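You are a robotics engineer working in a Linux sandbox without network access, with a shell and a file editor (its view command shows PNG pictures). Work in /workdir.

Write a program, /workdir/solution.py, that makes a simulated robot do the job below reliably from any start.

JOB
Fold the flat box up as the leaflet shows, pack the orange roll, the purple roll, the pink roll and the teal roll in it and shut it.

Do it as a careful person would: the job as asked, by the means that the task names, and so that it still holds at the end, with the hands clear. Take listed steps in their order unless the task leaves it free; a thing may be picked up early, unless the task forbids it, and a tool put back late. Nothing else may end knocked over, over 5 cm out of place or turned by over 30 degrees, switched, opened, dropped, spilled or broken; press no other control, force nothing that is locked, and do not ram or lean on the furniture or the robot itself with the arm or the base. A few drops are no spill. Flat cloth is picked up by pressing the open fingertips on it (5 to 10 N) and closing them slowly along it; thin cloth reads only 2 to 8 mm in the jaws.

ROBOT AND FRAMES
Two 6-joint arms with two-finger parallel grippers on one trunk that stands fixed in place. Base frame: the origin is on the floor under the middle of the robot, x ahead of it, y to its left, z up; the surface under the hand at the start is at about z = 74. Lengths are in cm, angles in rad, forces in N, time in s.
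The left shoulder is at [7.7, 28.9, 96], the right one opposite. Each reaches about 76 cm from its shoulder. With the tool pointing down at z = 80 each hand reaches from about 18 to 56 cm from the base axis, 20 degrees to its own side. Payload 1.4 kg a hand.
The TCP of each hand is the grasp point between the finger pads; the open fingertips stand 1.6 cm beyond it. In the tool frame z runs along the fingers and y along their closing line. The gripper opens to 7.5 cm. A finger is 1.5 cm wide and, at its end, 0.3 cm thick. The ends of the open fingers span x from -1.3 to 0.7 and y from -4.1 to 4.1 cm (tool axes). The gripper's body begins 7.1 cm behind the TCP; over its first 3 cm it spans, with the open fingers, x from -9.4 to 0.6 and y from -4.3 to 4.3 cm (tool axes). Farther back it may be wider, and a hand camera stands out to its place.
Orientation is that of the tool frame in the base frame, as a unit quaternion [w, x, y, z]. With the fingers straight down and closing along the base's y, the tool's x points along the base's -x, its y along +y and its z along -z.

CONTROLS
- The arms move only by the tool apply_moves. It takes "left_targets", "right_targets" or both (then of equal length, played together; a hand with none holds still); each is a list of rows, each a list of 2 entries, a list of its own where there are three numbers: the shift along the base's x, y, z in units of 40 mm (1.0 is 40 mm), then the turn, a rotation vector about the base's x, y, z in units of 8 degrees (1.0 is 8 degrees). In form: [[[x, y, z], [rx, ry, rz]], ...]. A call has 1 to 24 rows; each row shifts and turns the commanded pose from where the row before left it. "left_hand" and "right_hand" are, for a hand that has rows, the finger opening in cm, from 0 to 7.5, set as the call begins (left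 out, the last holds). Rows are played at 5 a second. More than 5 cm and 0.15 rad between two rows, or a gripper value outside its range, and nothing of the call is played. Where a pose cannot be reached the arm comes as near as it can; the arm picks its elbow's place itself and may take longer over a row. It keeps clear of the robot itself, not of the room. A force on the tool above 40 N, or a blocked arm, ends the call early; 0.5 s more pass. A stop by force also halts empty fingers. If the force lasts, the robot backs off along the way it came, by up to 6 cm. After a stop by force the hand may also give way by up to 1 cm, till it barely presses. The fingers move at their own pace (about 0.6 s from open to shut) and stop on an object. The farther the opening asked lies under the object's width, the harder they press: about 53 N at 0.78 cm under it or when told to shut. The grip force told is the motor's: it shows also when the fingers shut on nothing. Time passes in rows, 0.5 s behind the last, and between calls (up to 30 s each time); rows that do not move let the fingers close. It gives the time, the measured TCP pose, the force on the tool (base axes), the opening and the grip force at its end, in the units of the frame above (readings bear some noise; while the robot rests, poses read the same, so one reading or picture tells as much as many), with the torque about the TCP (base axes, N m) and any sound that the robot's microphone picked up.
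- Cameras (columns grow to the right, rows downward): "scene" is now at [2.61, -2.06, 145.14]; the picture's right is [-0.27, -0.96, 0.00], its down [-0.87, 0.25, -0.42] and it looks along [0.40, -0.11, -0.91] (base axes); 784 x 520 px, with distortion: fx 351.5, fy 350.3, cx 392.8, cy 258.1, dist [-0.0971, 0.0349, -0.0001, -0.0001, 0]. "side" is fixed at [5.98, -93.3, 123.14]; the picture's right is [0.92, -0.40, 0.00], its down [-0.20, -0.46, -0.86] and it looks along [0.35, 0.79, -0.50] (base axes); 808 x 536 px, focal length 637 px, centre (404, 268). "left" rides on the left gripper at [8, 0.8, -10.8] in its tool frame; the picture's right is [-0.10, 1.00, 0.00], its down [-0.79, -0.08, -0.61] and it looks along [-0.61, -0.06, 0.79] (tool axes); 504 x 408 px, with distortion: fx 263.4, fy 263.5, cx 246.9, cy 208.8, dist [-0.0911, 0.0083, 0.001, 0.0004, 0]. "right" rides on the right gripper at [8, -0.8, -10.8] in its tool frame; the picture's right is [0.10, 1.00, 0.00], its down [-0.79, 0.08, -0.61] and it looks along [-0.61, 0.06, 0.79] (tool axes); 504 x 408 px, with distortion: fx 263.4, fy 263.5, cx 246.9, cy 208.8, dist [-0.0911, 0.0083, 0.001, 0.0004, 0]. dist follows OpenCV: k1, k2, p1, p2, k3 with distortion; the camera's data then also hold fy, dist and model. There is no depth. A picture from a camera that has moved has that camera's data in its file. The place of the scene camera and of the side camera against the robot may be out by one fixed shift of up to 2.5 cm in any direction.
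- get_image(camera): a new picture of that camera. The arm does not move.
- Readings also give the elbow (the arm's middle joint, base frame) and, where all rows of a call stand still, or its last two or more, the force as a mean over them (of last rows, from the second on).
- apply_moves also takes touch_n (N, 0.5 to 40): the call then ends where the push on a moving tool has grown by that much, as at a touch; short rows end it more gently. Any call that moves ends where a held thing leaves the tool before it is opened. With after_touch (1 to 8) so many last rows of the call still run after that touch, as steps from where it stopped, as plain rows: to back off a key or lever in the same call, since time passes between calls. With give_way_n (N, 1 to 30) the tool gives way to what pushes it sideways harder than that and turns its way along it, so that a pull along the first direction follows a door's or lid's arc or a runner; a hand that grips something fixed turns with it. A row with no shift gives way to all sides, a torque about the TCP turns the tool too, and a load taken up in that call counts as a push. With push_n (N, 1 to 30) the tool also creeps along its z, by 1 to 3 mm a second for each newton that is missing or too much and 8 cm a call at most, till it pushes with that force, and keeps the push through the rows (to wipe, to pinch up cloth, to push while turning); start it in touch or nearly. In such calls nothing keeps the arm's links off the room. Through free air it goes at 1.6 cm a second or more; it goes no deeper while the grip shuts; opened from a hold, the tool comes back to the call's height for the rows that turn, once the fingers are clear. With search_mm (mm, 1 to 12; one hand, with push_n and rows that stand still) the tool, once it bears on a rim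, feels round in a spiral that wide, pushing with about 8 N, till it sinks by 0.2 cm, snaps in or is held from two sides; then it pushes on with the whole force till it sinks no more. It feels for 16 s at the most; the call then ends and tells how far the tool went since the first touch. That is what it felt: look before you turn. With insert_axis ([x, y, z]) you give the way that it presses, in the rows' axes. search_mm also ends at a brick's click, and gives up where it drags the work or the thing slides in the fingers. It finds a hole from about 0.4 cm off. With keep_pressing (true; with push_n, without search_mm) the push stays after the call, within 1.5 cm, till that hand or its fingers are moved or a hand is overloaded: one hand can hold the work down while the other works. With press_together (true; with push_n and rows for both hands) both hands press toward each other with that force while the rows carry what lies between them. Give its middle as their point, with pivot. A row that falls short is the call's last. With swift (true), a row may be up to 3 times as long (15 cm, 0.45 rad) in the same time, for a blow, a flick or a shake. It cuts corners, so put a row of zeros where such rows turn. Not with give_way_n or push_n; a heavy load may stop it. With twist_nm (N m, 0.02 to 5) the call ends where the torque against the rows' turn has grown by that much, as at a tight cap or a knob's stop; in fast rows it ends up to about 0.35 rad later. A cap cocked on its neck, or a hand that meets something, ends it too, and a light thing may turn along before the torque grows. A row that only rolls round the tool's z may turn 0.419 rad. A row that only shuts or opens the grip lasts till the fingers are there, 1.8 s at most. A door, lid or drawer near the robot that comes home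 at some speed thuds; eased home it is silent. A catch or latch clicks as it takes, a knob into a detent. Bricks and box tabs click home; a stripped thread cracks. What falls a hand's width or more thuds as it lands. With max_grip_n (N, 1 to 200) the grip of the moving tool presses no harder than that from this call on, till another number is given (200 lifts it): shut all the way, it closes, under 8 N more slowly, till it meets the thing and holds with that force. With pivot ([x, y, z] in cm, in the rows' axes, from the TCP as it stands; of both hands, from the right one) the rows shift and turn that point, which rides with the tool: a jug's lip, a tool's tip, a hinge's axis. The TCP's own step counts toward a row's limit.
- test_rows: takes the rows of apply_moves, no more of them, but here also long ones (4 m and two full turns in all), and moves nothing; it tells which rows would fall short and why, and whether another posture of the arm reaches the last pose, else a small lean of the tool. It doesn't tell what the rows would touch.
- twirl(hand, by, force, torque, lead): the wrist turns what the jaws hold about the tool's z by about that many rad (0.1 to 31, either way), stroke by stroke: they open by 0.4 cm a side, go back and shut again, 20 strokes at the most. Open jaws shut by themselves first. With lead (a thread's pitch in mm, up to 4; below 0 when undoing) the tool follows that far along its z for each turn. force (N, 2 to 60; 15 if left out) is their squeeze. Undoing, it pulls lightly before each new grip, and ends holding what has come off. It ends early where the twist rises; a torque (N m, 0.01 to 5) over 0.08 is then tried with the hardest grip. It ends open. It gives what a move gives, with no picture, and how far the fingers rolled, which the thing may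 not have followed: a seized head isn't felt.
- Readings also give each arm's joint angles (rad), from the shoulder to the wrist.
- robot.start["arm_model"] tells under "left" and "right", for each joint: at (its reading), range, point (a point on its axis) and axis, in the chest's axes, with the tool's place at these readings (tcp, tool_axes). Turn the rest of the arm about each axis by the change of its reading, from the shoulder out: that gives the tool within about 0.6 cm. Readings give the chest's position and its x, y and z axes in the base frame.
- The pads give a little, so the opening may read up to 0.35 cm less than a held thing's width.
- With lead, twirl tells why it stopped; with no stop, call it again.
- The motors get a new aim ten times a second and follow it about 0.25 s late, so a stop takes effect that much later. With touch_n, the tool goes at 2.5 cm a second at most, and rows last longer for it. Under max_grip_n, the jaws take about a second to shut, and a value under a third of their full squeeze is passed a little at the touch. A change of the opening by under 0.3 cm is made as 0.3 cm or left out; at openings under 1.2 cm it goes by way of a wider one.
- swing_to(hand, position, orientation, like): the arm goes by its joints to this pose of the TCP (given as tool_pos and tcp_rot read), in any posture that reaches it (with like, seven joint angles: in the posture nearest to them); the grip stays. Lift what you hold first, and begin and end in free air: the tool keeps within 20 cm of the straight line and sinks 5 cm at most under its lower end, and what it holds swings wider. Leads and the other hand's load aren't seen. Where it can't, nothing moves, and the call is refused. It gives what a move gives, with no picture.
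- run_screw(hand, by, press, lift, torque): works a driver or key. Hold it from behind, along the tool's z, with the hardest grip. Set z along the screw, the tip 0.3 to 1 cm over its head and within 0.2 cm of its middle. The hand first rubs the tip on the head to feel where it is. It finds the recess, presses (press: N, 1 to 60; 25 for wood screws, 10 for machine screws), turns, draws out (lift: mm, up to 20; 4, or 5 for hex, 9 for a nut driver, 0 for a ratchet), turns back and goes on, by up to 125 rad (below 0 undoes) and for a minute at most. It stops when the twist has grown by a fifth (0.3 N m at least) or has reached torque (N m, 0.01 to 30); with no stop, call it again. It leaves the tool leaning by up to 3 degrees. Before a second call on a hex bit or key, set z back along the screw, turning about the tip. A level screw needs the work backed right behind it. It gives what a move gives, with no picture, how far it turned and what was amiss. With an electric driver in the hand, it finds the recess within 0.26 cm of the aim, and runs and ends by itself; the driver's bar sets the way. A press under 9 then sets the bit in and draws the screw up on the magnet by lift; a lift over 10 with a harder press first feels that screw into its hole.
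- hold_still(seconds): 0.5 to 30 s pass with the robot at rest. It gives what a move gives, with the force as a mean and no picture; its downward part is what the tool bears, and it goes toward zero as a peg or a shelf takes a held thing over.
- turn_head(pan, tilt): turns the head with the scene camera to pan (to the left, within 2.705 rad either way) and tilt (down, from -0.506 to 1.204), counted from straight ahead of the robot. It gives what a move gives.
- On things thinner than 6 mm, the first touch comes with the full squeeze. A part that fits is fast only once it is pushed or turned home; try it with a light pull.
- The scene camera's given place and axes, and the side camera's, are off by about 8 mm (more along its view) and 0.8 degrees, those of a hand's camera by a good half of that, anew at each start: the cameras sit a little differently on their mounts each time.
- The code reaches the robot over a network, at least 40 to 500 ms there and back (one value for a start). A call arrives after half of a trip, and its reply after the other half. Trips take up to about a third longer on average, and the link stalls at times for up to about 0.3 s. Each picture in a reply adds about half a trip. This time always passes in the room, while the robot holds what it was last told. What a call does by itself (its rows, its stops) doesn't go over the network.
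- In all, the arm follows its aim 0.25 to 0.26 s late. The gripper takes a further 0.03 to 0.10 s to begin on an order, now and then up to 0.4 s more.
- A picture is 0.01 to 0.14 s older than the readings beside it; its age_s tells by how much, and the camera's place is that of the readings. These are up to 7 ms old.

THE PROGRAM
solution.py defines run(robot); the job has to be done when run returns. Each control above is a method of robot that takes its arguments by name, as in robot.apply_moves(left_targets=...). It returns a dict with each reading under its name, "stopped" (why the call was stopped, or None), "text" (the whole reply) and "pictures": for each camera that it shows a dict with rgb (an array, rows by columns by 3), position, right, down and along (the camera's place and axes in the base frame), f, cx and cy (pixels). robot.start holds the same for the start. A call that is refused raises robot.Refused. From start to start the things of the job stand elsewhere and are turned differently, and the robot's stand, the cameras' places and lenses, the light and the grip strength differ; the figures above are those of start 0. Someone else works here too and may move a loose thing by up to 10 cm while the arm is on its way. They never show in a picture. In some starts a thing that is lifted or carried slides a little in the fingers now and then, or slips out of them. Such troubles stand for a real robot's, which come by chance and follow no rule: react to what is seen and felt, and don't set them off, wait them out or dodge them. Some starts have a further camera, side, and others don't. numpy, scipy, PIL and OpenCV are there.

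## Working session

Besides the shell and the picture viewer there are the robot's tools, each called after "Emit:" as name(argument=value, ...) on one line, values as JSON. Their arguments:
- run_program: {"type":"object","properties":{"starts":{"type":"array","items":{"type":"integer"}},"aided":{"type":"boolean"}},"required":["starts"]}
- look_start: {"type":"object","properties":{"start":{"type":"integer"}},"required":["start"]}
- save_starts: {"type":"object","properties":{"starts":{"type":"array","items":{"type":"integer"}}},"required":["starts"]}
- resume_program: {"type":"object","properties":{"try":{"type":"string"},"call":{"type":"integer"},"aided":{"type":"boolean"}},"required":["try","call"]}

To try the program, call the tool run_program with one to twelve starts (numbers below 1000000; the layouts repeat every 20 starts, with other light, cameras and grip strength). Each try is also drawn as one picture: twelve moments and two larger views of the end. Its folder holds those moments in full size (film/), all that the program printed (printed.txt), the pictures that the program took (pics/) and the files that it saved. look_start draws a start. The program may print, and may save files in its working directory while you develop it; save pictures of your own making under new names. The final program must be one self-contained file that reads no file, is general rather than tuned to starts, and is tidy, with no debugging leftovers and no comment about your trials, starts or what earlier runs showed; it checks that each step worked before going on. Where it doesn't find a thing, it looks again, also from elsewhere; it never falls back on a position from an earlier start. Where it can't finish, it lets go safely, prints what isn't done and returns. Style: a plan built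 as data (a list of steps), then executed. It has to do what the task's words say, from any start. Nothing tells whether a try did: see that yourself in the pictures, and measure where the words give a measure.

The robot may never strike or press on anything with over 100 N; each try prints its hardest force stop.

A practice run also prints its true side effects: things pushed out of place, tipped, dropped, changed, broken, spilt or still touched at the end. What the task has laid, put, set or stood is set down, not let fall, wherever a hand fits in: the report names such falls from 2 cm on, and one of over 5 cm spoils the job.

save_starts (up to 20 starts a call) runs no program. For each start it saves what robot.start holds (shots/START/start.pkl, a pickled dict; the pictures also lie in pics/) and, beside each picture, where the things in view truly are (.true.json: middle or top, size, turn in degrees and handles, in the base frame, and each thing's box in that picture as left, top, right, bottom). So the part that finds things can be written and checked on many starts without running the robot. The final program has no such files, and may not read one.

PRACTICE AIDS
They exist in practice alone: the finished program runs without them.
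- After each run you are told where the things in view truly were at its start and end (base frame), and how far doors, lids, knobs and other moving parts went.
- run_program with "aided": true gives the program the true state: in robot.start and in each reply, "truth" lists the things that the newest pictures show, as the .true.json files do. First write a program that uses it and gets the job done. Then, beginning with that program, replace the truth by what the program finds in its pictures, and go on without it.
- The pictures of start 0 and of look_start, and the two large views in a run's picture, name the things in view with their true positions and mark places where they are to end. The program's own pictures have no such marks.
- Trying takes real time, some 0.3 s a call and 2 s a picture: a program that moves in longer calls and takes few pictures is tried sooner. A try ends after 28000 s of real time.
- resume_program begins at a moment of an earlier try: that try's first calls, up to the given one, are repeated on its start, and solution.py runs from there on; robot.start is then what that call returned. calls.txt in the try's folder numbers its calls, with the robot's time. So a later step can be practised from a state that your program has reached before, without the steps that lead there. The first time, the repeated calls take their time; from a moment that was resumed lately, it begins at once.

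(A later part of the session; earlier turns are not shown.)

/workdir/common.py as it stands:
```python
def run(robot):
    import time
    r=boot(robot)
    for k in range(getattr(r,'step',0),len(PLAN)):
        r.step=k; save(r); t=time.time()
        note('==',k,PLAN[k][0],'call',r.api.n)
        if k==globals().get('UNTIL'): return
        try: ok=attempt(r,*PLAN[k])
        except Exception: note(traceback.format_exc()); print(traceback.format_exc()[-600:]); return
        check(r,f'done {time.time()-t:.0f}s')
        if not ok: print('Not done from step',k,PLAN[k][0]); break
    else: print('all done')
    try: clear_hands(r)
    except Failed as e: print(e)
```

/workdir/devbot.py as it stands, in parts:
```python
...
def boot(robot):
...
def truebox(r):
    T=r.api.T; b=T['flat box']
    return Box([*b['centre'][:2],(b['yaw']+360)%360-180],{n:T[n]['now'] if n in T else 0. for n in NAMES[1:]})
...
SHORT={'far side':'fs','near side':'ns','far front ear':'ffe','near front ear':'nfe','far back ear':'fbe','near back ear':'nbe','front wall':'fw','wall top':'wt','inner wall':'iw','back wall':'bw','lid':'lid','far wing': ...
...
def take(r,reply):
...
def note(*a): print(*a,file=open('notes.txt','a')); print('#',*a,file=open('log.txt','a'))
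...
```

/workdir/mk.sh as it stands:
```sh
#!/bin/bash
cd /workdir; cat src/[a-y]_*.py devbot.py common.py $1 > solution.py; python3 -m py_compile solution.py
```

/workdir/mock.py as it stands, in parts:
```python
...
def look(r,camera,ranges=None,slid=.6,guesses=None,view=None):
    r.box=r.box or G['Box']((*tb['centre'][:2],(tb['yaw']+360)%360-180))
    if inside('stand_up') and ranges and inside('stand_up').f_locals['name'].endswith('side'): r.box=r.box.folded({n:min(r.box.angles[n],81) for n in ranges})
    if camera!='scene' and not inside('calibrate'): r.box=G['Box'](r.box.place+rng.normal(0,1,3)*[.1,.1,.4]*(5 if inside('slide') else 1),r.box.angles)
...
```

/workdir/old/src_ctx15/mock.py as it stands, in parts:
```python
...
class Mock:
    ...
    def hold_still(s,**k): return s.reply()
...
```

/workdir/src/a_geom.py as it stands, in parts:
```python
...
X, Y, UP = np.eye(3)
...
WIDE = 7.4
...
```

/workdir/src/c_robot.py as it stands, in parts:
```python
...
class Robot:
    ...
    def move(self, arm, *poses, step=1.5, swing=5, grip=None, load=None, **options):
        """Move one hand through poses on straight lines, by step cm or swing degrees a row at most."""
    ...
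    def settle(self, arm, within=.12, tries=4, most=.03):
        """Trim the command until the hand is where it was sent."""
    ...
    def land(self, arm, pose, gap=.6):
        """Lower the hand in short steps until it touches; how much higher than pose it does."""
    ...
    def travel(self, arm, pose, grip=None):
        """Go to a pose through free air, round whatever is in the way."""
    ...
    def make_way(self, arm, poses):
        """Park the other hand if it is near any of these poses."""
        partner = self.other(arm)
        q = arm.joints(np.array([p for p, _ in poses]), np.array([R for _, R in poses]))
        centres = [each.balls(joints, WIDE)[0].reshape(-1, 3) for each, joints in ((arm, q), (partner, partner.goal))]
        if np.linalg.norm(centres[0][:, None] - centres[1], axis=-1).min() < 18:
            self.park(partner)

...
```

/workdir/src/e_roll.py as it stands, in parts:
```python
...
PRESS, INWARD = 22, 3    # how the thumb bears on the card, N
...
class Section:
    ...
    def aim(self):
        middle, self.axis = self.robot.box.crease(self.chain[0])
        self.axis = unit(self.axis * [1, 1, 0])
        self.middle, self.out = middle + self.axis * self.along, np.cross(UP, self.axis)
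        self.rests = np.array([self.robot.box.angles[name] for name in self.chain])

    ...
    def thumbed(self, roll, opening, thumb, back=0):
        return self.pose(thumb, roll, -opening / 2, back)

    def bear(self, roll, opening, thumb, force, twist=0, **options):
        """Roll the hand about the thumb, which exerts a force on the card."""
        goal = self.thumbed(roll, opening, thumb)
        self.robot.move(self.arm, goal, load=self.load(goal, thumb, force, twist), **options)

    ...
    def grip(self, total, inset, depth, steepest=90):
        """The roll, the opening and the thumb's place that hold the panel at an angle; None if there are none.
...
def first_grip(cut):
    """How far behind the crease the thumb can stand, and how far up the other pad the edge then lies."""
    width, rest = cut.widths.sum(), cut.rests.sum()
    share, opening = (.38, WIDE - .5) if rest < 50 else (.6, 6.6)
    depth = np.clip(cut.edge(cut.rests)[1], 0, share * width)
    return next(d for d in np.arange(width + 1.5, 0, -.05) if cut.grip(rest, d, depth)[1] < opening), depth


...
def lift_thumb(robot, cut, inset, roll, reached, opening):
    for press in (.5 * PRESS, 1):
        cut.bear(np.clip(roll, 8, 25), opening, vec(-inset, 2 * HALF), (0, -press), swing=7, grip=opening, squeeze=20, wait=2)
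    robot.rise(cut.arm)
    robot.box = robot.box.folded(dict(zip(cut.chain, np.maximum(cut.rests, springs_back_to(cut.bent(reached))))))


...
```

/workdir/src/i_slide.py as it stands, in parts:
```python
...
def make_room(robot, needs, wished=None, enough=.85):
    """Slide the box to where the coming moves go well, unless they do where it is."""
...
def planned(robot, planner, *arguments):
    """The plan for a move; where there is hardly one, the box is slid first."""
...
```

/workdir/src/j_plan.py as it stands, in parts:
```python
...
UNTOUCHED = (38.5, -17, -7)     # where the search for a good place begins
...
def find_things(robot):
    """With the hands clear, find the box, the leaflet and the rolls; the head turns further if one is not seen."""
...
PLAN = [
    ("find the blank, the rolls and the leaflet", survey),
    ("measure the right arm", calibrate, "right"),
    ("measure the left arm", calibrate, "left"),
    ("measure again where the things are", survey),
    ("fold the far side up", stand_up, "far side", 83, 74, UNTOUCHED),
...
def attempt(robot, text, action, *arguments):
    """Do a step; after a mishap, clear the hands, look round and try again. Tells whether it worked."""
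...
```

```bash
cd /workdir && export OMP_NUM_THREADS=1 OPENBLAS_NUM_THREADS=1 && cat > e47.py <<'EOF'
RESUME=""
def trial(robot,chain,name,S=20,totals=(10,20,27),swing=4.5,seat=0,narrow=0,hold=0,inward=3,twist=25,gap=0):
    cut = planned(robot, plan_thumb, chain)
    arm, (inset, depth) = cut.arm, first_grip(cut); inset-=narrow
    roll, opening, thumb = cut.grip(0, inset, 0); roll-=1.5; wide=min(WIDE,opening+.6)
    robot.make_way(arm, [cut.thumbed(roll, wide, thumb, 7), cut.thumbed(cut.steepest, opening, thumb)])
    robot.travel(arm, cut.thumbed(roll, wide, thumb, 5), wide)
    robot.look(arm.name); cut.aim()
    robot.move(arm, cut.thumbed(roll, wide, thumb, 1.2), step=1, wait=1); robot.settle(arm, .25)
    cut.middle += UP * robot.land(arm, cut.thumbed(roll, wide, thumb))
    if not gap: cut.bear(roll, opening, thumb, (0, -2), grip=opening - .2, squeeze=20, wait=3)
    for share in (.5, 1): cut.bear(roll-gap, wide if gap else opening, thumb, (0, -PRESS * share), wait=3)
    cut.bear(roll-gap, opening, thumb, (-inward, -PRESS), grip=opening - 3, squeeze=S, wait=4)
    if seat: cut.bear(roll-seat, opening, thumb, (0, -PRESS), wait=2)
    T=lambda: truebox(robot).angles[chain[0]]
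    out=[f'{name} {SHORT[chain[0]]} r{T():.0f} o{arm.opening:.2f} c{arm.felt[3:]@cut.axis/max(arm.felt[2],5):.0f}:']
    inset += np.clip(arm.opening + .015*S - opening, -.8, .3)
    for total in totals:
        roll, opening, thumb = cut.grip(total, inset, 0, cut.steepest)
        try: cut.bear(roll, opening, thumb, (-inward, -PRESS), twist, swing=swing)
        except Stopped: break
        p,R=arm.now; real=np.degrees(np.arcsin(R[2,1]*cut.flip))
        out.append(f'{real:.1f}>{T():.1f}/{arm.opening:.2f}')
        if arm.squeeze<1.2: break
        for _ in range(hold):
            robot.take(robot.api.hold_still(seconds=2)); out.append(f'h{T():.1f}/{arm.opening:.2f}')
        hold=0
    lift_thumb(robot, cut, inset, roll, 0, arm.opening + .6)
    note('TR',*out,f'=> {T():.1f}'); return T()
VAR=[('hold',dict(hold=3,totals=(10,))),('fine20',dict(totals=np.arange(3,28,3))),('fine13',dict(S=13,totals=np.arange(3,28,3))),('quick',dict(totals=(25,))),
 ('seat',dict(seat=6)),('S14',dict(S=14)),('narrow',dict(narrow=1.8)),('gap',dict(gap=3)),('slow',dict(totals=(25,),swing=1)),('in0',dict(inward=0)),('in7',dict(inward=7,S=14)),('quick14',dict(S=14,totals=(25,),swing=7))]
def run(robot):
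    r=boot(robot)
    for k in range(3): attempt(r,*PLAN[k])
    panels=['far side','near side','far wing','near wing','flap']; n=0
    while panels and n<30:
        name,kw=VAR[n%len(VAR)]; n+=1
        try:
            if trial(r,panels[:1],name,**kw)>2.2: panels.pop(0)
        except Failed as e: note('FAILED',e); find_things(r)
EOF
./mk.sh e47.py
```

```text
(no output)
```

Emit:
run_program(starts=[11,4,17], aided=true)

```text
start 11: the program ran to its end; ended at 883 s after 588 calls; force stops 0; side effects: none; picture: runs/104_start11/film.png
truly, at the start (base frame, cm): flat box middle [40.1, -27.1, 74.1], turned -180.0 degrees; orange roll middle [41.1, 8.8, 75.5], turned -144.0 degrees; flat box inside top [40.1, -27.3, 74.3], turned -180.0 degrees; purple roll middle [40.4, 0.2, 75.5], turned -109.0 degrees; pink roll middle [49.6, 8.2, 75.5], turned -74.0 degrees; teal roll middle [49.0, -0.4, 75.5], turned -39.0 degrees; flat box right side middle [29.9, -27.1, 74.1], turned to 0.0 degrees (shut 90.0, open 0.0); flat box right front ear middle [30.0, -16.4, 74.1], turned to 0.0 degrees (shut 90.0, open 0.0); flat box front wall middle [40.1, -16.5, 74.1], turned to -0.0 degrees (shut 90.0, open 0.0); flat box wall top middle [40.1, -14.2, 74.1], turned to 0.0 degrees (shut 90.0, open 0.0); flat box inner wall middle [40.1, -11.9, 74.1], turned to 0.0 degrees (shut 90.0, open 0.0); label roll tray middle [45.0, 4.2, 74.6], turned -94.0 degrees; flat box right back ear middle [30.0, -37.6, 74.1], turned to 0.0 degrees (shut 90.0, open 0.0); flat box back wall middle [40.1, -37.7, 74.1], turned to -0.0 degrees (shut 90.0, open 0.0); flat box left side middle [50.2, -27.1, 74.1], turned to 0.0 degrees (shut 90.0, open 0.0); flat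 box left front ear middle [50.1, -16.3, 74.1], turned to 0.0 degrees (shut 90.0, open 0.0)
truly, at the end (base frame, cm): flat box middle [41.6, -26.0, 74.2], turned 170.0 degrees; orange roll middle [41.1, 8.8, 75.5], turned -144.0 degrees; flat box inside top [41.5, -26.2, 74.3], turned 170.0 degrees; purple roll middle [40.4, 0.2, 75.5], turned -109.0 degrees; pink roll middle [49.6, 8.2, 75.5], turned -74.0 degrees; teal roll middle [49.0, -0.4, 75.5], turned -39.0 degrees; flat box left lid wing middle [47.0, -48.2, 74.3], turned to 6.8 degrees (shut 90.0, open 0.0); flat box lid middle [38.0, -46.4, 74.1], turned to 0.0 degrees (shut 90.0, open 0.0); flat box left back ear middle [49.7, -38.1, 74.3], turned to 0.1 degrees (shut 90.0, open 0.0); flat box lid flap middle [36.4, -55.9, 74.2], turned to 0.1 degrees (shut 90.0, open 0.0); flat box back wall middle [39.7, -36.5, 74.2], turned to -0.0 degrees (shut 90.0, open 0.0); flat box right lid wing middle [28.9, -45.1, 74.2], turned to 0.1 degrees (shut 90.0, open 0.0); flat box right back ear middle [29.8, -34.7, 74.3], turned to 0.1 degrees (shut 90.0, open 0.0); flat box left side middle [51.5, -27.7, 74.3], turned to 3.4 degrees (shut 90.0, open 0.0); door lever middle [13.9, 52.2, 102.1], turned to -0.0 degrees (shut 0.0, open 40.0); flat box right side middle [31.6, -24.3, 74.3], turned to 4.8 degrees (shut 90.0, open 0.0)
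truly, parts that move: flat box right side turns from 90 (shut) to 0 (open) degrees: 0 at the start, -0.1 to 17.8 on the way, 4.8 at the end; flat box right front ear turns from 90 (shut) to 0 (open) degrees: 0 at the start, 0 to 0 on the way, 0 at the end; flat box front wall turns from 90 (shut) to 0 (open) degrees: -0 at the start, -0 to -0 on the way, 0 at the end; flat box wall top turns from 90 (shut) to 0 (open) degrees: 0 at the start, 0 to 0 on the way, 0 at the end; flat box inner wall turns from 90 (shut) to 0 (open) degrees: 0 at the start, 0 to 0 on the way, 0 at the end; flat box right back ear turns from 90 (shut) to 0 (open) degrees: 0 at the start, 0 to 0.1 on the way, 0.1 at the end; flat box back wall turns from 90 (shut) to 0 (open) degrees: -0 at the start, -0.1 to 0.1 on the way, -0 at the end; flat box left side turns from 90 (shut) to 0 (open) degrees: 0 at the start, 0 to 19.5 on the way, 3.4 at the end

start 4: the program ran to its end; ended at 551 s after 331 calls; force stops 0; side effects: none; picture: runs/104_start4/film.png
truly, at the start (base frame, cm): flat box middle [32.6, -15.0, 74.1], turned -157.0 degrees; orange roll middle [31.0, 20.2, 75.5], turned -141.0 degrees; flat box inside top [32.6, -15.2, 74.3], turned -157.0 degrees; purple roll middle [30.8, 11.6, 75.5], turned -106.0 degrees; pink roll middle [39.6, 20.1, 75.5], turned -71.0 degrees; teal roll middle [39.4, 11.5, 75.5], turned -36.0 degrees; label roll tray middle [35.2, 15.8, 74.6], turned -91.0 degrees; flat box inner wall middle [26.6, -1.1, 74.1], turned to 0.0 degrees (shut 90.0, open 0.0); flat box front wall middle [28.4, -5.3, 74.1], turned to -0.0 degrees (shut 90.0, open 0.0); flat box wall top middle [27.5, -3.1, 74.1], turned to 0.0 degrees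 (shut 90.0, open 0.0); flat box right front ear middle [19.1, -9.1, 74.1], turned to 0.0 degrees (shut 90.0, open 0.0); flat box left front ear middle [37.7, -1.2, 74.1], turned to 0.0 degrees (shut 90.0, open 0.0); flat box right side middle [23.3, -19.0, 74.1], turned to 0.0 degrees (shut 90.0, open 0.0); flat box left side middle [41.9, -11.1, 74.1], turned to 0.0 degrees (shut 90.0, open 0.0); flat box back wall middle [36.7, -24.8, 74.1], turned to -0.0 degrees (shut 90.0, open 0.0); flat box right back ear middle [27.4, -28.7, 74.1], turned to 0.0 degrees (shut 90.0, open 0.0)
truly, at the end (base frame, cm): flat box middle [32.9, -17.5, 74.2], turned -160.0 degrees; orange roll middle [31.0, 20.2, 75.5], turned -141.0 degrees; flat box inside top [33.0, -17.7, 74.3], turned -160.0 degrees; purple roll middle [30.8, 11.6, 75.5], turned -106.0 degrees; pink roll middle [39.6, 20.1, 75.5], turned -71.0 degrees; teal roll middle [39.4, 11.5, 75.5], turned -36.0 degrees; flat box lid flap middle [43.3, -46.1, 74.3], turned to 5.2 degrees (shut 90.0, open 0.0); flat box lid middle [40.0, -37.0, 74.1], turned to 0.0 degrees (shut 90.0, open 0.0); flat box right lid wing middle [31.5, -40.4, 74.3], turned to 7.0 degrees (shut 90.0, open 0.0); flat box left lid wing middle [48.7, -34.1, 74.4], turned to 9.4 degrees (shut 90.0, open 0.0); flat box back wall middle [36.6, -27.5, 74.2], turned to -0.0 degrees (shut 90.0, open 0.0); flat box right back ear middle [27.1, -30.9, 74.4], turned to 0.0 degrees (shut 90.0, open 0.0); flat box left back ear middle [46.0, -24.0, 74.4], turned to 0.0 degrees (shut 90.0, open 0.0); flat box right side middle [23.4, -21.0, 74.4], turned to 7.3 degrees (shut 90.0, open 0.0); flat box left side middle [42.4, -14.1, 74.4], turned to 6.4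 degrees (shut 90.0, open 0.0); box leaflet middle [65.0, -18.4, 87.3], turned -91.0 degrees
truly, parts that move: flat box inner wall turns from 90 (shut) to 0 (open) degrees: 0 at the start, 0 to 0 on the way, -0 at the end; flat box front wall turns from 90 (shut) to 0 (open) degrees: -0 at the start, -0 to -0 on the way, 0 at the end; flat box wall top turns from 90 (shut) to 0 (open) degrees: 0 at the start, 0 to 0 on the way, -0 at the end; flat box right front ear turns from 90 (shut) to 0 (open) degrees: 0 at the start, 0 to 0 on the way, 0 at the end; flat box left front ear turns from 90 (shut) to 0 (open) degrees: 0 at the start, 0 to 0 on the way, 0 at the end; flat box right side turns from 90 (shut) to 0 (open) degrees: 0 at the start, 0 to 25.4 on the way, 7.3 at the end; flat box left side turns from 90 (shut) to 0 (open) degrees: 0 at the start, 0 to 22.2 on the way, 6.4 at the end; flat box back wall turns from 90 (shut) to 0 (open) degrees: -0 at the start, -0.1 to -0 on the way, -0 at the end

start 17: the program ran to its end; ended at 776 s after 499 calls; force stops 0; side effects: none; picture: runs/104_start17/film.png
truly, at the start (base frame, cm): flat box middle [43.0, -21.0, 74.1], turned -173.0 degrees; orange roll middle [40.7, 11.8, 75.5], turned -140.0 degrees; flat box inside top [43.0, -21.2, 74.3], turned -173.0 degrees; purple roll middle [40.7, 3.2, 75.5], turned -105.0 degrees; pink roll middle [49.3, 11.8, 75.5], turned -70.0 degrees; teal roll middle [49.3, 3.2, 75.5], turned -35.0 degrees; door lever middle [13.9, 57.2, 102.1], turned to -0.0 degrees (shut 0.0, open 40.0); flat box right side middle [32.9, -22.3, 74.1], turned to 0.0 degrees (shut 90.0, open 0.0); flat box right front ear middle [31.6, -11.6, 74.1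], turned to 0.0 degrees (shut 90.0, open 0.0); flat box front wall middle [41.7, -10.5, 74.1], turned to -0.0 degrees (shut 90.0, open 0.0); flat box right back ear middle [34.3, -32.7, 74.1], turned to 0.0 degrees (shut 90.0, open 0.0); flat box wall top middle [41.4, -8.2, 74.1], turned to 0.0 degrees (shut 90.0, open 0.0); flat box inner wall middle [41.1, -6.0, 74.1], turned to 0.0 degrees (shut 90.0, open 0.0); flat box back wall middle [44.3, -31.6, 74.1], turned to -0.0 degrees (shut 90.0, open 0.0); flat box left side middle [53.0, -19.8, 74.1], turned to 0.0 degrees (shut 90.0, open 0.0); flat box left front ear middle [51.7, -9.1, 74.1], turned to 0.0 degrees (shut 90.0, open 0.0)
truly, at the end (base frame, cm): flat box middle [40.7, -21.7, 74.2], turned -175.0 degrees; orange roll middle [40.7, 11.8, 75.5], turned -140.0 degrees; flat box inside top [40.7, -21.8, 74.3], turned -175.0 degrees; purple roll middle [40.7, 3.2, 75.5], turned -105.0 degrees; pink roll middle [49.3, 11.8, 75.5], turned -70.0 degrees; teal roll middle [49.3, 3.2, 75.5], turned -35.0 degrees; flat box lid flap middle [43.0, -51.9, 74.3], turned to 4.3 degrees (shut 90.0, open 0.0); flat box lid middle [42.3, -42.3, 74.1], turned to 0.0 degrees (shut 90.0, open 0.0); flat box right lid wing middle [33.2, -43.3, 74.2], turned to 3.0 degrees (shut 90.0, open 0.0); flat box left lid wing middle [51.4, -41.9, 74.3], turned to 5.8 degrees (shut 90.0, open 0.0); flat box back wall middle [41.5, -32.2, 74.2], turned to -0.0 degrees (shut 90.0, open 0.0); flat box right back ear middle [31.4, -33.0, 74.4], turned to 0.1 degrees (shut 90.0, open 0.0); flat box left back ear middle [51.5, -31.4, 74.4], turned to 0.0 degrees (shut 90.0, open 0.0); door lever middle [13.9, 57.2, 102.1], turned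 to -0.0 degrees (shut 0.0, open 40.0); flat box right side middle [30.6, -22.4, 74.4], turned to 6.7 degrees (shut 90.0, open 0.0); flat box left side middle [50.7, -20.9, 74.4], turned to 6.7 degrees (shut 90.0, open 0.0)
truly, parts that move: door lever turns from 0 (shut) to 40 (open) degrees: -0 at the start, -0 to -0 on the way, -0 at the end; flat box right side turns from 90 (shut) to 0 (open) degrees: 0 at the start, 0 to 25.8 on the way, 6.7 at the end; flat box right front ear turns from 90 (shut) to 0 (open) degrees: 0 at the start, 0 to 0 on the way, 0 at the end; flat box front wall turns from 90 (shut) to 0 (open) degrees: -0 at the start, -0 to -0 on the way, 0 at the end; flat box right back ear turns from 90 (shut) to 0 (open) degrees: 0 at the start, 0 to 0.1 on the way, 0.1 at the end; flat box wall top turns from 90 (shut) to 0 (open) degrees: 0 at the start, 0 to 0 on the way, -0 at the end; flat box inner wall turns from 90 (shut) to 0 (open) degrees: 0 at the start, 0 to 0 on the way, -0 at the end; flat box back wall turns from 90 (shut) to 0 (open) degrees: -0 at the start, -0.1 to -0 on the way, -0 at the end
```

```bash
cd /workdir; for s in 11 4 17; do echo "-- $s"; grep -h -E "^TR|FAILED|STOP" runs/104_start$s/notes.txt | cut -c4-200; done
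```

```text
-- 11
hold fs r0 o6.01 c-3: 5.1>10.5/5.96 h10.7/5.96 h10.7/5.94 h10.7/5.94 => 0.0
fine20 fs r0 o6.49 c-4: 1.7>5.0/6.47 3.3>7.9/6.45 4.8>10.5/6.45 6.5>13.6/6.40 7.7>0.0/5.69 => 0.0
fine13 fs r0 o6.45 c-3: 1.2>4.3/6.45 3.2>7.4/6.43 4.7>10.1/6.40 6.4>12.9/6.38 7.0>0.0/4.77 => 0.0
quick fs r0 o6.34 c-3: 13.1>0.0/5.14 => 0.0
seat fs r0 o3.84 c1: 8.2>0.0/3.86 => 0.0
S14 fs r-0 o6.45 c-3: 4.9>11.0/6.40 9.1>0.0/3.99 => 0.0
narrow fs r0 o4.49 c-2: 6.7>10.5/4.45 14.6>19.5/4.33 18.4>3.4/2.33 => 3.4
LED right hand out of reach, approached as far as the arm can: row 2 (row 2: the arm would meet the robot's body; short by 1.0 cm and 0.035 rad)
slow ns r0 o5.59 c-3: 12.3>0.0/3.78 => 0.0
in0 ns r0 o5.14 c-3: 4.6>9.4/4.94 10.3>0.0/3.86 => 0.0
in7 ns r0 o5.33 c-2: 2.5>1.0/4.47 => 1.0
quick14 ns r1 o5.27 c-3: 12.7>0.0/3.84 => 0.0
hold ns r0 o5.67 c-3: 4.4>10.0/5.61 h10.3/5.61 h10.3/5.61 h10.3/5.59 => -0.0
fine20 ns r0 o5.56 c-3: -0.3>3.4/5.54 1.3>6.1/5.52 3.5>8.9/5.50 5.2>11.4/5.50 6.9>13.3/5.48 8.1>0.0/4.03 => 0.0
fine13 ns r0 o5.29 c-2: -0.7>2.9/5.29 1.3>5.3/5.27 2.9>7.9/5.27 4.8>10.3/5.25 6.3>0.0/4.01 => 0.0
quick ns r0 o5.82 c-3: 13.2>0.0/3.82 => 0.0
seat ns r0 o3.89 c2: 5.5>0.0/3.91 => 0.0
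S14 ns r0 o5.63 c-3: 3.7>9.6/5.59 9.0>0.0/3.86 => 0.0
narrow ns r0 o4.14 c-2: 5.0>9.5/4.09 13.3>17.8/4.05 18.7>4.8/2.50 => 4.8
gap fwg r0 o4.79 c0: 5.8>11.7/4.64 10.0>0.2/3.82 => 0.2
slow fwg r0 o6.13 c-3: 8.7>0.2/3.72 => 0.2
in0 fwg r0 o6.19 c-3: 3.8>10.9/6.15 7.7>0.2/5.19 => 0.2
in7 fwg r0 o6.17 c-1: 0.9>3.4/6.03 3.8>0.6/4.68 => 0.6
quick14 fwg r1 o5.84 c-4: 9.1>0.2/4.16 => 0.2
hold fwg r0 o6.13 c-3: 3.9>10.1/6.09 h10.9/6.09 h10.9/6.09 h10.9/6.09 => 0.1
fine20 fwg r0 o6.17 c-3: 0.8>4.0/6.17 2.0>6.6/6.15 3.6>8.9/6.15 4.6>11.6/6.13 5.4>0.2/5.44 => 0.2
fine13 fwg r0 o6.28 c-3: 0.7>3.8/6.26 2.0>6.3/6.26 3.1>8.9/6.24 4.5>10.5/6.24 4.9>0.3/4.66 => 0.3
quick fwg r0 o6.28 c-3: 9.4>0.6/5.46 => 0.6
seat fwg r1 o3.76 c1: 6.0>0.6/3.76 => 0.6
S14 fwg r1 o6.03 c-3: 3.4>10.3/5.98 8.2>19.3/5.92 11.3>25.7/5.86 => 6.8
-- 4
hold fs r0 o5.80 c-2: 5.4>9.7/5.77 h9.7/5.77 h9.7/5.77 h9.7/5.74 => 0.0
fine20 fs r0 o6.06 c-2: 0.9>2.6/6.06 2.8>6.1/6.03 4.9>8.6/6.00 6.3>11.4/6.00 7.8>13.7/5.97 9.7>16.6/5.94 11.8>19.6/5.92 13.6>22.2/5.89 15.0>6.4/4.15 => 6.4
fine13 ns r-0 o6.53 c-3: -0.8>4.4/6.53 1.1>7.2/6.50 3.2>10.2/6.50 5.0>13.4/6.44 6.6>15.8/6.44 6.9>0.7/4.09 => 0.7
quick ns r1 o5.92 c-3: 13.7>25.4/5.25 => 7.3
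seat fwg r0 o3.80 c2: 6.3>0.1/3.80 => 0.1
S14 fwg r0 o6.21 c-3: 3.5>9.5/6.18 7.4>0.1/4.23 => 0.1
narrow fwg r0 o4.58 c-1: 4.6>10.2/4.55 9.7>0.5/2.78 => 0.5
gap fwg r0 o4.99 c1: 5.6>12.3/4.76 10.0>0.6/3.92 => 0.6
slow fwg r1 o6.44 c-2: 8.3>1.4/4.00 => 1.4
in0 fwg r1 o6.29 c-3: 3.7>11.1/6.23 8.4>20.8/6.18 12.8>26.8/5.31 => 9.4
in7 nwg r0 o5.83 c-2: 3.0>8.9/5.80 6.3>0.4/4.03 => 0.4
quick14 nwg r0 o6.06 c-4: 8.8>0.1/4.29 => 0.1
hold nwg r0 o5.77 c-3: 2.3>8.9/5.71 h9.0/5.71 h9.1/5.71 h9.2/5.71 => 0.5
fine20 nwg r0 o6.03 c-3: -1.3>3.3/6.03 0.1>6.1/6.03 1.5>8.3/6.00 2.8>11.3/6.00 4.3>14.5/5.97 5.7>17.3/5.94 7.7>21.0/5.92 9.4>24.3/5.86 9.9>7.0/4.47 => 7.0
fine13 flap r0 o6.29 c-0: 0.2>1.5/6.29 1.6>4.6/6.29 2.9>7.2/6.29 4.3>10.3/6.26 5.7>12.9/6.03 7.0>15.3/6.03 8.3>18.1/6.00 9.5>20.1/5.97 11.5>23.3/5.74 => 5.2
-- 17
hold fs r0 o6.01 c-3: 5.4>9.9/5.94 h9.9/5.94 h9.9/5.94 h9.9/5.94 => 0.0
fine20 fs r-0 o6.17 c-2: 1.7>3.8/6.17 3.5>6.7/6.14 5.1>9.4/6.11 7.1>12.2/6.11 8.5>14.9/6.07 10.3>17.7/6.07 11.9>20.6/6.01 14.0>23.0/6.01 15.9>26.0/5.97 => 6.7
fine13 ns r-0 o6.17 c-3: -0.7>3.9/6.14 1.3>6.6/6.14 3.0>9.8/6.11 4.8>12.3/6.11 6.8>14.3/6.07 7.3>0.0/4.52 => 0.0
quick ns r0 o6.20 c-3: 12.8>25.8/6.01 => 6.6
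seat fwg r0 o3.80 c2: 6.0>0.3/3.80 => 0.3
S14 fwg r0 o6.11 c-3: 3.4>8.8/6.07 6.8>0.1/3.83 => 0.1
narrow fwg r0 o4.39 c-1: 4.6>9.3/4.36 9.8>0.1/2.90 => 0.1
gap fwg r0 o4.19 c-1: 5.8>10.3/4.16 10.6>16.6/4.12 13.6>1.3/3.83 => 1.3
slow fwg r1 o5.84 c-1: 10.9>24.2/5.68 => 5.7
in0 nwg r0 o5.84 c-3: 1.8>7.8/5.81 5.3>0.6/3.86 => 0.6
in7 nwg r1 o5.91 c-3: 2.3>9.8/5.87 6.8>0.1/4.42 => 0.1
quick14 nwg r0 o6.14 c-3: 8.1>0.2/4.12 => 0.2
hold nwg r0 o5.74 c-3: 1.7>9.5/5.71 h9.8/5.71 h9.8/5.71 h9.9/5.71 => 0.5
fine20 nwg r1 o6.17 c-3: -1.1>4.4/6.14 0.2>7.3/6.14 1.8>10.4/6.11 3.2>12.6/6.11 3.1>0.2/3.80 => 0.2
fine13 nwg r0 o6.17 c-3: -1.5>2.9/6.17 0.2>6.1/6.14 1.4>8.9/6.14 2.9>11.5/6.14 4.2>0.4/5.68 => 0.4
quick nwg r0 o6.07 c-3: 8.7>0.2/5.31 => 0.2
seat nwg r0 o3.80 c2: 5.3>0.2/3.80 => 0.2
S14 nwg r0 o5.91 c-3: 2.1>10.3/5.84 5.4>0.2/3.89 => 0.2
narrow nwg r0 o4.42 c-1: 2.8>9.5/4.39 8.4>0.2/3.89 => 0.2
gap nwg r0 o5.38 c-1: 3.4>12.0/5.31 7.8>0.3/4.22 => 0.3
slow nwg r0 o6.07 c-3: 7.8>0.2/3.96 => 0.2
in0 nwg r0 o6.01 c-4: 3.6>11.1/5.94 7.5>0.2/4.98 => 0.2
in7 nwg r0 o5.94 c-2: 2.8>10.0/5.87 7.4>18.2/5.84 9.7>2.9/3.99 => 2.9
quick14 flap r0 o6.07 c-1: 10.4>21.4/5.91 => 4.3
```

```bash
cd /workdir && export OMP_NUM_THREADS=1 OPENBLAS_NUM_THREADS=1 && cat > e47.py <<'EOF'
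RESUME=""
def trial(robot,chain,name,S=20,totals=(10,15,20,25),swing=4.5,inset=None,inward=3,twist=25,P=22):
    cut = planned(robot, plan_thumb, chain)
    arm = cut.arm; inset=inset or first_grip(cut)[0]
    roll, opening, thumb = cut.grip(0, inset, 0); roll-=1; wide=min(WIDE,opening+.6)
    robot.make_way(arm, [cut.thumbed(roll, wide, thumb, 7), cut.thumbed(cut.steepest, opening, thumb)])
    robot.travel(arm, cut.thumbed(roll, wide, thumb, 5), wide)
    robot.look(arm.name); cut.aim()
    robot.move(arm, cut.thumbed(roll, wide, thumb, 1.2), step=1, wait=1); robot.settle(arm, .25)
    cut.middle += UP * robot.land(arm, cut.thumbed(roll, wide, thumb))
    cut.bear(roll, opening, thumb, (0, -2), grip=opening - .2, squeeze=20, wait=3)
    for share in (.5, 1): cut.bear(roll, opening, thumb, (-inward*share, -P * share), wait=3)
    c=arm.felt[3:]@cut.axis/max(arm.felt[2],5); o=arm.opening
    cut.bear(roll, opening, thumb, (-inward, -P), grip=max(opening - 2,0), squeeze=S, wait=4)
    T=lambda: truebox(robot).angles[chain[0]]
    out=[f'{name} {SHORT[chain[0]]} r{T():.1f} c{c:.0f} o{o:.2f}>{arm.opening:.2f} F{arm.felt[2]:.0f}:']
    inset = max(.1,inset+np.clip(arm.opening + .1 - opening, -.8, .3))
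    for total in totals:
        roll, opening, thumb = cut.grip(total, inset, 0, cut.steepest)
        try: cut.bear(roll, opening, thumb, (-inward, -P), twist, swing=swing)
        except Stopped: break
        p,R=arm.now; real=np.degrees(np.arcsin(R[2,1]*cut.flip))
        out.append(f'{real:.0f}>{T():.0f}/{arm.opening:.2f}')
        if arm.squeeze<1.2: break
    lift_thumb(robot, cut, inset, roll, 0, arm.opening + .6)
    note('TR',*out,f'=> {T():.1f}'); return T()
VAR=[('N20',dict(inset=.9)),('W25',dict(S=25,P=28)),('N14',dict(inset=.9,S=14)),('N25',dict(inset=.9,S=25,P=28)),('W20',dict())]
def run(robot):
    r=boot(robot)
    for k in range(3): attempt(r,*PLAN[k])
    panels=['far side','far wing','flap','near wing','near side']; n=0
    while panels and n<22:
        name,kw=VAR[n%len(VAR)]; n+=1
        try:
            make_room(r,[({},plan_thumb,panels[:1])],UNTOUCHED)
            if trial(r,panels[:1],name,**kw)>1.5: panels.pop(0)
        except Failed as e: note('FAILED',e); find_things(r)
EOF
./mk.sh e47.py
```

```text
(no output)
```

Emit:
run_program(starts=[11,4,17], aided=true)

```text
start 11: the program ran to its end; ended at 334 s after 191 calls; force stops 0; side effects: none; picture: runs/105_start11/film.png
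truly, at the start (base frame, cm): flat box middle [40.1, -27.1, 74.1], turned -180.0 degrees; orange roll middle [41.1, 8.8, 75.5], turned -144.0 degrees; flat box inside top [40.1, -27.3, 74.3], turned -180.0 degrees; purple roll middle [40.4, 0.2, 75.5], turned -109.0 degrees; pink roll middle [49.6, 8.2, 75.5], turned -74.0 degrees; teal roll middle [49.0, -0.4, 75.5], turned -39.0 degrees; flat box right side middle [29.9, -27.1, 74.1], turned to 0.0 degrees (shut 90.0, open 0.0); flat box right front ear middle [30.0, -16.4, 74.1], turned to 0.0 degrees (shut 90.0, open 0.0); flat box front wall middle [40.1, -16.5, 74.1], turned to -0.0 degrees (shut 90.0, open 0.0); flat box wall top middle [40.1, -14.2, 74.1], turned to 0.0 degrees (shut 90.0, open 0.0); flat box inner wall middle [40.1, -11.9, 74.1], turned to 0.0 degrees (shut 90.0, open 0.0); label roll tray middle [45.0, 4.2, 74.6], turned -94.0 degrees; flat box right back ear middle [30.0, -37.6, 74.1], turned to 0.0 degrees (shut 90.0, open 0.0); flat box back wall middle [40.1, -37.7, 74.1], turned to -0.0 degrees (shut 90.0, open 0.0); flat box left side middle [50.2, -27.1, 74.1], turned to 0.0 degrees (shut 90.0, open 0.0); flat box left front ear middle [50.1, -16.3, 74.1], turned to 0.0 degrees (shut 90.0, open 0.0)
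truly, at the end (base frame, cm): flat box middle [40.0, -27.1, 74.2], turned 179.0 degrees; orange roll middle [41.1, 8.8, 75.5], turned -144.0 degrees; flat box inside top [40.0, -27.3, 74.3], turned 179.0 degrees; purple roll middle [40.4, 0.2, 75.5], turned -109.0 degrees; pink roll middle [49.6, 8.2, 75.5], turned -74.0 degrees; teal roll middle [49.0, -0.4, 75.5], turned -39.0 degrees; flat box right side middle [29.9, -26.9, 74.3], turned to 4.6 degrees (shut 90.0, open 0.0); flat box right front ear middle [30.2, -16.2, 74.3], turned to 0.0 degrees (shut 90.0, open 0.0); flat box right back ear middle [29.8, -37.5, 74.3], turned to 0.0 degrees (shut 90.0, open 0.0); flat box front wall middle [40.2, -16.5, 74.2], turned to 0.0 degrees (shut 90.0, open 0.0); flat box back wall middle [39.8, -37.8, 74.2], turned to 0.0 degrees (shut 90.0, open 0.0); flat box wall top middle [40.3, -14.2, 74.2], turned to 0.0 degrees (shut 90.0, open 0.0); flat box inner wall middle [40.3, -12.0, 74.2], turned to 0.0 degrees (shut 90.0, open 0.0); flat box left side middle [50.1, -27.3, 74.2], turned to 2.2 degrees (shut 90.0, open 0.0); flat box right lid wing middle [30.5, -48.0, 74.3], turned to 4.5 degrees (shut 90.0, open 0.0); flat box left front ear middle [50.3, -16.6, 74.2], turned to -0.0 degrees (shut 90.0, open 0.0)
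truly, parts that move: flat box right side turns from 90 (shut) to 0 (open) degrees: 0 at the start, 0 to 22.3 on the way, 4.6 at the end; flat box right front ear turns from 90 (shut) to 0 (open) degrees: 0 at the start, 0 to 0 on the way, 0 at the end; flat box front wall turns from 90 (shut) to 0 (open) degrees: -0 at the start, -0 to -0 on the way, 0 at the end; flat box wall top turns from 90 (shut) to 0 (open) degrees: 0 at the start, 0 to 0 on the way, 0 at the end; flat box inner wall turns from 90 (shut) to 0 (open) degrees: 0 at the start, 0 to 0 on the way, 0 at the end; flat box right back ear turns from 90 (shut) to 0 (open) degrees: 0 at the start, 0 to 0 on the way, 0 at the end; flat box back wall turns from 90 (shut) to 0 (open) degrees: -0 at the start, -0.1 to -0 on the way, 0 at the end; flat box left side turns from 90 (shut) to 0 (open) degrees: 0 at the start, 0 to 14.7 on the way, 2.2 at the end

start 4: the program ran to its end; ended at 325 s after 158 calls; force stops 0; side effects: none; picture: runs/105_start4/film.png
truly, at the start (base frame, cm): flat box middle [32.6, -15.0, 74.1], turned -157.0 degrees; orange roll middle [31.0, 20.2, 75.5], turned -141.0 degrees; flat box inside top [32.6, -15.2, 74.3], turned -157.0 degrees; purple roll middle [30.8, 11.6, 75.5], turned -106.0 degrees; pink roll middle [39.6, 20.1, 75.5], turned -71.0 degrees; teal roll middle [39.4, 11.5, 75.5], turned -36.0 degrees; label roll tray middle [35.2, 15.8, 74.6], turned -91.0 degrees; flat box inner wall middle [26.6, -1.1, 74.1], turned to 0.0 degrees (shut 90.0, open 0.0); flat box front wall middle [28.4, -5.3, 74.1], turned to -0.0 degrees (shut 90.0, open 0.0); flat box wall top middle [27.5, -3.1, 74.1], turned to 0.0 degrees (shut 90.0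, open 0.0); flat box right front ear middle [19.1, -9.1, 74.1], turned to 0.0 degrees (shut 90.0, open 0.0); flat box left front ear middle [37.7, -1.2, 74.1], turned to 0.0 degrees (shut 90.0, open 0.0); flat box right side middle [23.3, -19.0, 74.1], turned to 0.0 degrees (shut 90.0, open 0.0); flat box left side middle [41.9, -11.1, 74.1], turned to 0.0 degrees (shut 90.0, open 0.0); flat box back wall middle [36.7, -24.8, 74.1], turned to -0.0 degrees (shut 90.0, open 0.0); flat box right back ear middle [27.4, -28.7, 74.1], turned to 0.0 degrees (shut 90.0, open 0.0)
truly, at the end (base frame, cm): flat box middle [38.6, -15.6, 74.2], turned 178.0 degrees; orange roll middle [31.0, 20.2, 75.5], turned -141.0 degrees; flat box inside top [38.6, -15.7, 74.3], turned 178.0 degrees; purple roll middle [30.8, 11.6, 75.5], turned -106.0 degrees; pink roll middle [39.6, 20.1, 75.5], turned -71.0 degrees; teal roll middle [39.4, 11.5, 75.5], turned -36.0 degrees; flat box right side middle [28.5, -15.2, 74.4], turned to 6.6 degrees (shut 90.0, open 0.0); flat box right front ear middle [28.9, -4.5, 74.4], turned to 0.2 degrees (shut 90.0, open 0.0); flat box right back ear middle [28.2, -25.8, 74.4], turned to 0.1 degrees (shut 90.0, open 0.0); flat box front wall middle [38.9, -4.9, 74.2], turned to 0.0 degrees (shut 90.0, open 0.0); flat box back wall middle [38.3, -26.2, 74.1], turned to -0.0 degrees (shut 90.0, open 0.0); flat box wall top middle [39.0, -2.6, 74.2], turned to -0.0 degrees (shut 90.0, open 0.0); flat box inner wall middle [39.1, -0.4, 74.2], turned to 0.0 degrees (shut 90.0, open 0.0); flat box left side middle [48.7, -15.9, 74.3], turned to 3.4 degrees (shut 90.0, open 0.0); flat box right lid wing middle [28.8, -36.3, 74.3], turned to 5.3 degrees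 (shut 90.0, open 0.0); flat box left front ear middle [49.0, -5.1, 74.3], turned to 0.0 degrees (shut 90.0, open 0.0)
truly, parts that move: flat box inner wall turns from 90 (shut) to 0 (open) degrees: 0 at the start, 0 to 0 on the way, 0 at the end; flat box front wall turns from 90 (shut) to 0 (open) degrees: -0 at the start, -0 to 0.2 on the way, 0 at the end; flat box wall top turns from 90 (shut) to 0 (open) degrees: 0 at the start, 0 to 0 on the way, -0 at the end; flat box right front ear turns from 90 (shut) to 0 (open) degrees: 0 at the start, 0 to 0.2 on the way, 0.2 at the end; flat box left front ear turns from 90 (shut) to 0 (open) degrees: 0 at the start, 0 to 0 on the way, 0 at the end; flat box right side turns from 90 (shut) to 0 (open) degrees: 0 at the start, 0 to 25.1 on the way, 6.6 at the end; flat box left side turns from 90 (shut) to 0 (open) degrees: 0 at the start, 0 to 18.7 on the way, 3.4 at the end; flat box back wall turns from 90 (shut) to 0 (open) degrees: -0 at the start, -0.1 to -0 on the way, -0 at the end

start 17: the program ran to its end; ended at 310 s after 160 calls; force stops 0; side effects: none; picture: runs/105_start17/film.png
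truly, at the start (base frame, cm): flat box middle [43.0, -21.0, 74.1], turned -173.0 degrees; orange roll middle [40.7, 11.8, 75.5], turned -140.0 degrees; flat box inside top [43.0, -21.2, 74.3], turned -173.0 degrees; purple roll middle [40.7, 3.2, 75.5], turned -105.0 degrees; pink roll middle [49.3, 11.8, 75.5], turned -70.0 degrees; teal roll middle [49.3, 3.2, 75.5], turned -35.0 degrees; door lever middle [13.9, 57.2, 102.1], turned to -0.0 degrees (shut 0.0, open 40.0); flat box right side middle [32.9, -22.3, 74.1], turned to 0.0 degrees (shut 90.0, open 0.0); flat box right front ear middle [31.6, -11.6, 74.1], turned to 0.0 degrees (shut 90.0, open 0.0); flat box front wall middle [41.7, -10.5, 74.1], turned to -0.0 degrees (shut 90.0, open 0.0); flat box right back ear middle [34.3, -32.7, 74.1], turned to 0.0 degrees (shut 90.0, open 0.0); flat box wall top middle [41.4, -8.2, 74.1], turned to 0.0 degrees (shut 90.0, open 0.0); flat box inner wall middle [41.1, -6.0, 74.1], turned to 0.0 degrees (shut 90.0, open 0.0); flat box back wall middle [44.3, -31.6, 74.1], turned to -0.0 degrees (shut 90.0, open 0.0); flat box left side middle [53.0, -19.8, 74.1], turned to 0.0 degrees (shut 90.0, open 0.0); flat box left front ear middle [51.7, -9.1, 74.1], turned to 0.0 degrees (shut 90.0, open 0.0)
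truly, at the end (base frame, cm): flat box middle [40.0, -19.9, 74.2], turned 180.0 degrees; orange roll middle [40.7, 11.8, 75.5], turned -140.0 degrees; flat box inside top [40.0, -20.1, 74.3], turned 180.0 degrees; purple roll middle [40.7, 3.2, 75.5], turned -105.0 degrees; pink roll middle [49.3, 11.8, 75.5], turned -70.0 degrees; teal roll middle [49.3, 3.2, 75.5], turned -35.0 degrees; flat box right side middle [29.9, -19.8, 74.3], turned to 5.3 degrees (shut 90.0, open 0.0); flat box right front ear middle [30.0, -9.1, 74.3], turned to 0.0 degrees (shut 90.0, open 0.0); flat box right back ear middle [29.9, -30.4, 74.3], turned to 0.0 degrees (shut 90.0, open 0.0); flat box front wall middle [40.1, -9.3, 74.2], turned to 0.0 degrees (shut 90.0, open 0.0); flat box back wall middle [39.9, -30.5, 74.2], turned to 0.0 degrees (shut 90.0, open 0.0); flat box wall top middle [40.1, -7.0, 74.2], turned to -0.0 degrees (shut 90.0, open 0.0); flat box inner wall middle [40.2, -4.7, 74.2], turned to 0.0 degrees (shut 90.0, open 0.0); flat box left side middle [50.1, -20.0, 74.3], turned to 3.9 degrees (shut 90.0, open 0.0); flat box left front ear middle [50.2, -9.2, 74.3], turned to 0.0 degrees (shut 90.0, open 0.0); flat box left back ear middle [50.0, -30.5, 74.3], turned to 0.0 degrees (shut 90.0, open 0.0)
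truly, parts that move: door lever turns from 0 (shut) to 40 (open) degrees: -0 at the start, -0 to -0 on the way, -0 at the end; flat box right side turns from 90 (shut) to 0 (open) degrees: 0 at the start, 0 to 23.9 on the way, 5.3 at the end; flat box right front ear turns from 90 (shut) to 0 (open) degrees: 0 at the start, 0 to 0 on the way, 0 at the end; flat box front wall turns from 90 (shut) to 0 (open) degrees: -0 at the start, -0 to -0 on the way, 0 at the end; flat box right back ear turns from 90 (shut) to 0 (open) degrees: 0 at the start, 0 to 0 on the way, 0 at the end; flat box wall top turns from 90 (shut) to 0 (open) degrees: 0 at the start, 0 to 0 on the way, -0 at the end; flat box inner wall turns from 90 (shut) to 0 (open) degrees: 0 at the start, 0 to 0 on the way, 0 at the end; flat box back wall turns from 90 (shut) to 0 (open) degrees: -0 at the start, -0.1 to -0 on the way, 0 at the end
```

```bash
cd /workdir; for s in 11 4 17; do echo "-- $s"; grep -h -E "^TR|FAILED|STOP" runs/105_start$s/notes.txt | cut -c4-200; done
```

```text
-- 11
N20 fs r0.0 c-3 o4.51>4.30 F20: 7>10/4.26 11>15/4.24 15>10/3.99 => 2.2
W25 fwg r0.7 c-1 o6.66>6.28 F25: 3>10/6.24 5>14/6.22 7>0/4.85 => 0.1
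N14 fwg r0.2 c2 o3.82>3.53 F20: 5>9/3.49 8>13/3.46 12>0/2.04 => 0.3
N25 fwg r0.6 c1 o3.72>3.42 F25: 5>9/3.38 8>14/3.36 13>1/2.04 => 1.8
W20 flap r0.1 c-4 o6.64>6.32 F19: 3>9/6.30 5>14/6.28 7>18/6.24 10>23/6.17 => 5.0
N20 nwg r0.1 c2 o3.72>3.32 F17: 3>9/3.30 7>12/3.28 11>0/2.52 => 0.2
W25 nwg r0.6 c-1 o6.78>6.40 F23: 2>10/6.36 4>14/6.32 6>19/6.30 8>4/4.83 => 4.5
N14 ns r0.1 c3 o4.51>4.03 F17: 5>9/3.99 9>14/3.99 14>18/3.97 19>22/3.95 => 4.6
-- 4
N20 fs r0.0 c3 o4.64>4.15 F20: 6>9/4.12 11>14/4.09 15>19/4.06 19>3/2.70 => 3.4
W25 fwg r0.2 c-3 o6.79>6.21 F27: 4>10/6.18 6>14/6.15 9>20/6.09 11>6/4.93 => 5.8
N14 flap r0.1 c0 o3.71>3.25 F21: 5>8/3.22 9>13/3.19 12>17/3.19 17>22/3.16 => 4.2
N25 nwg r0.1 c2 o3.94>3.51 F24: 3>9/3.48 7>13/3.48 11>18/3.45 17>21/2.75 => 5.3
W20 ns r0.0 c-3 o6.81>6.47 F20: 3>10/6.41 6>15/6.38 9>20/6.32 12>25/6.26 => 6.6
-- 17
N20 fs r0.0 c2 o4.55>4.29 F20: 6>10/4.26 10>14/4.22 15>18/4.22 18>4/2.94 => 3.9
W25 fwg r0.1 c-0 o6.53>6.34 F26: 4>9/6.30 6>14/6.27 8>3/4.92 => 2.9
N14 flap r0.1 c2 o3.70>3.37 F20: 4>8/3.37 8>13/3.33 13>18/3.30 16>22/3.27 => 4.6
N25 nwg r0.2 c0 o3.73>3.40 F23: 4>9/3.37 8>14/3.33 12>19/3.33 17>21/2.77 => 3.8
W20 ns r0.0 c-4 o6.67>6.37 F18: 4>10/6.34 6>15/6.30 10>20/6.24 12>24/6.17 => 5.3
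```

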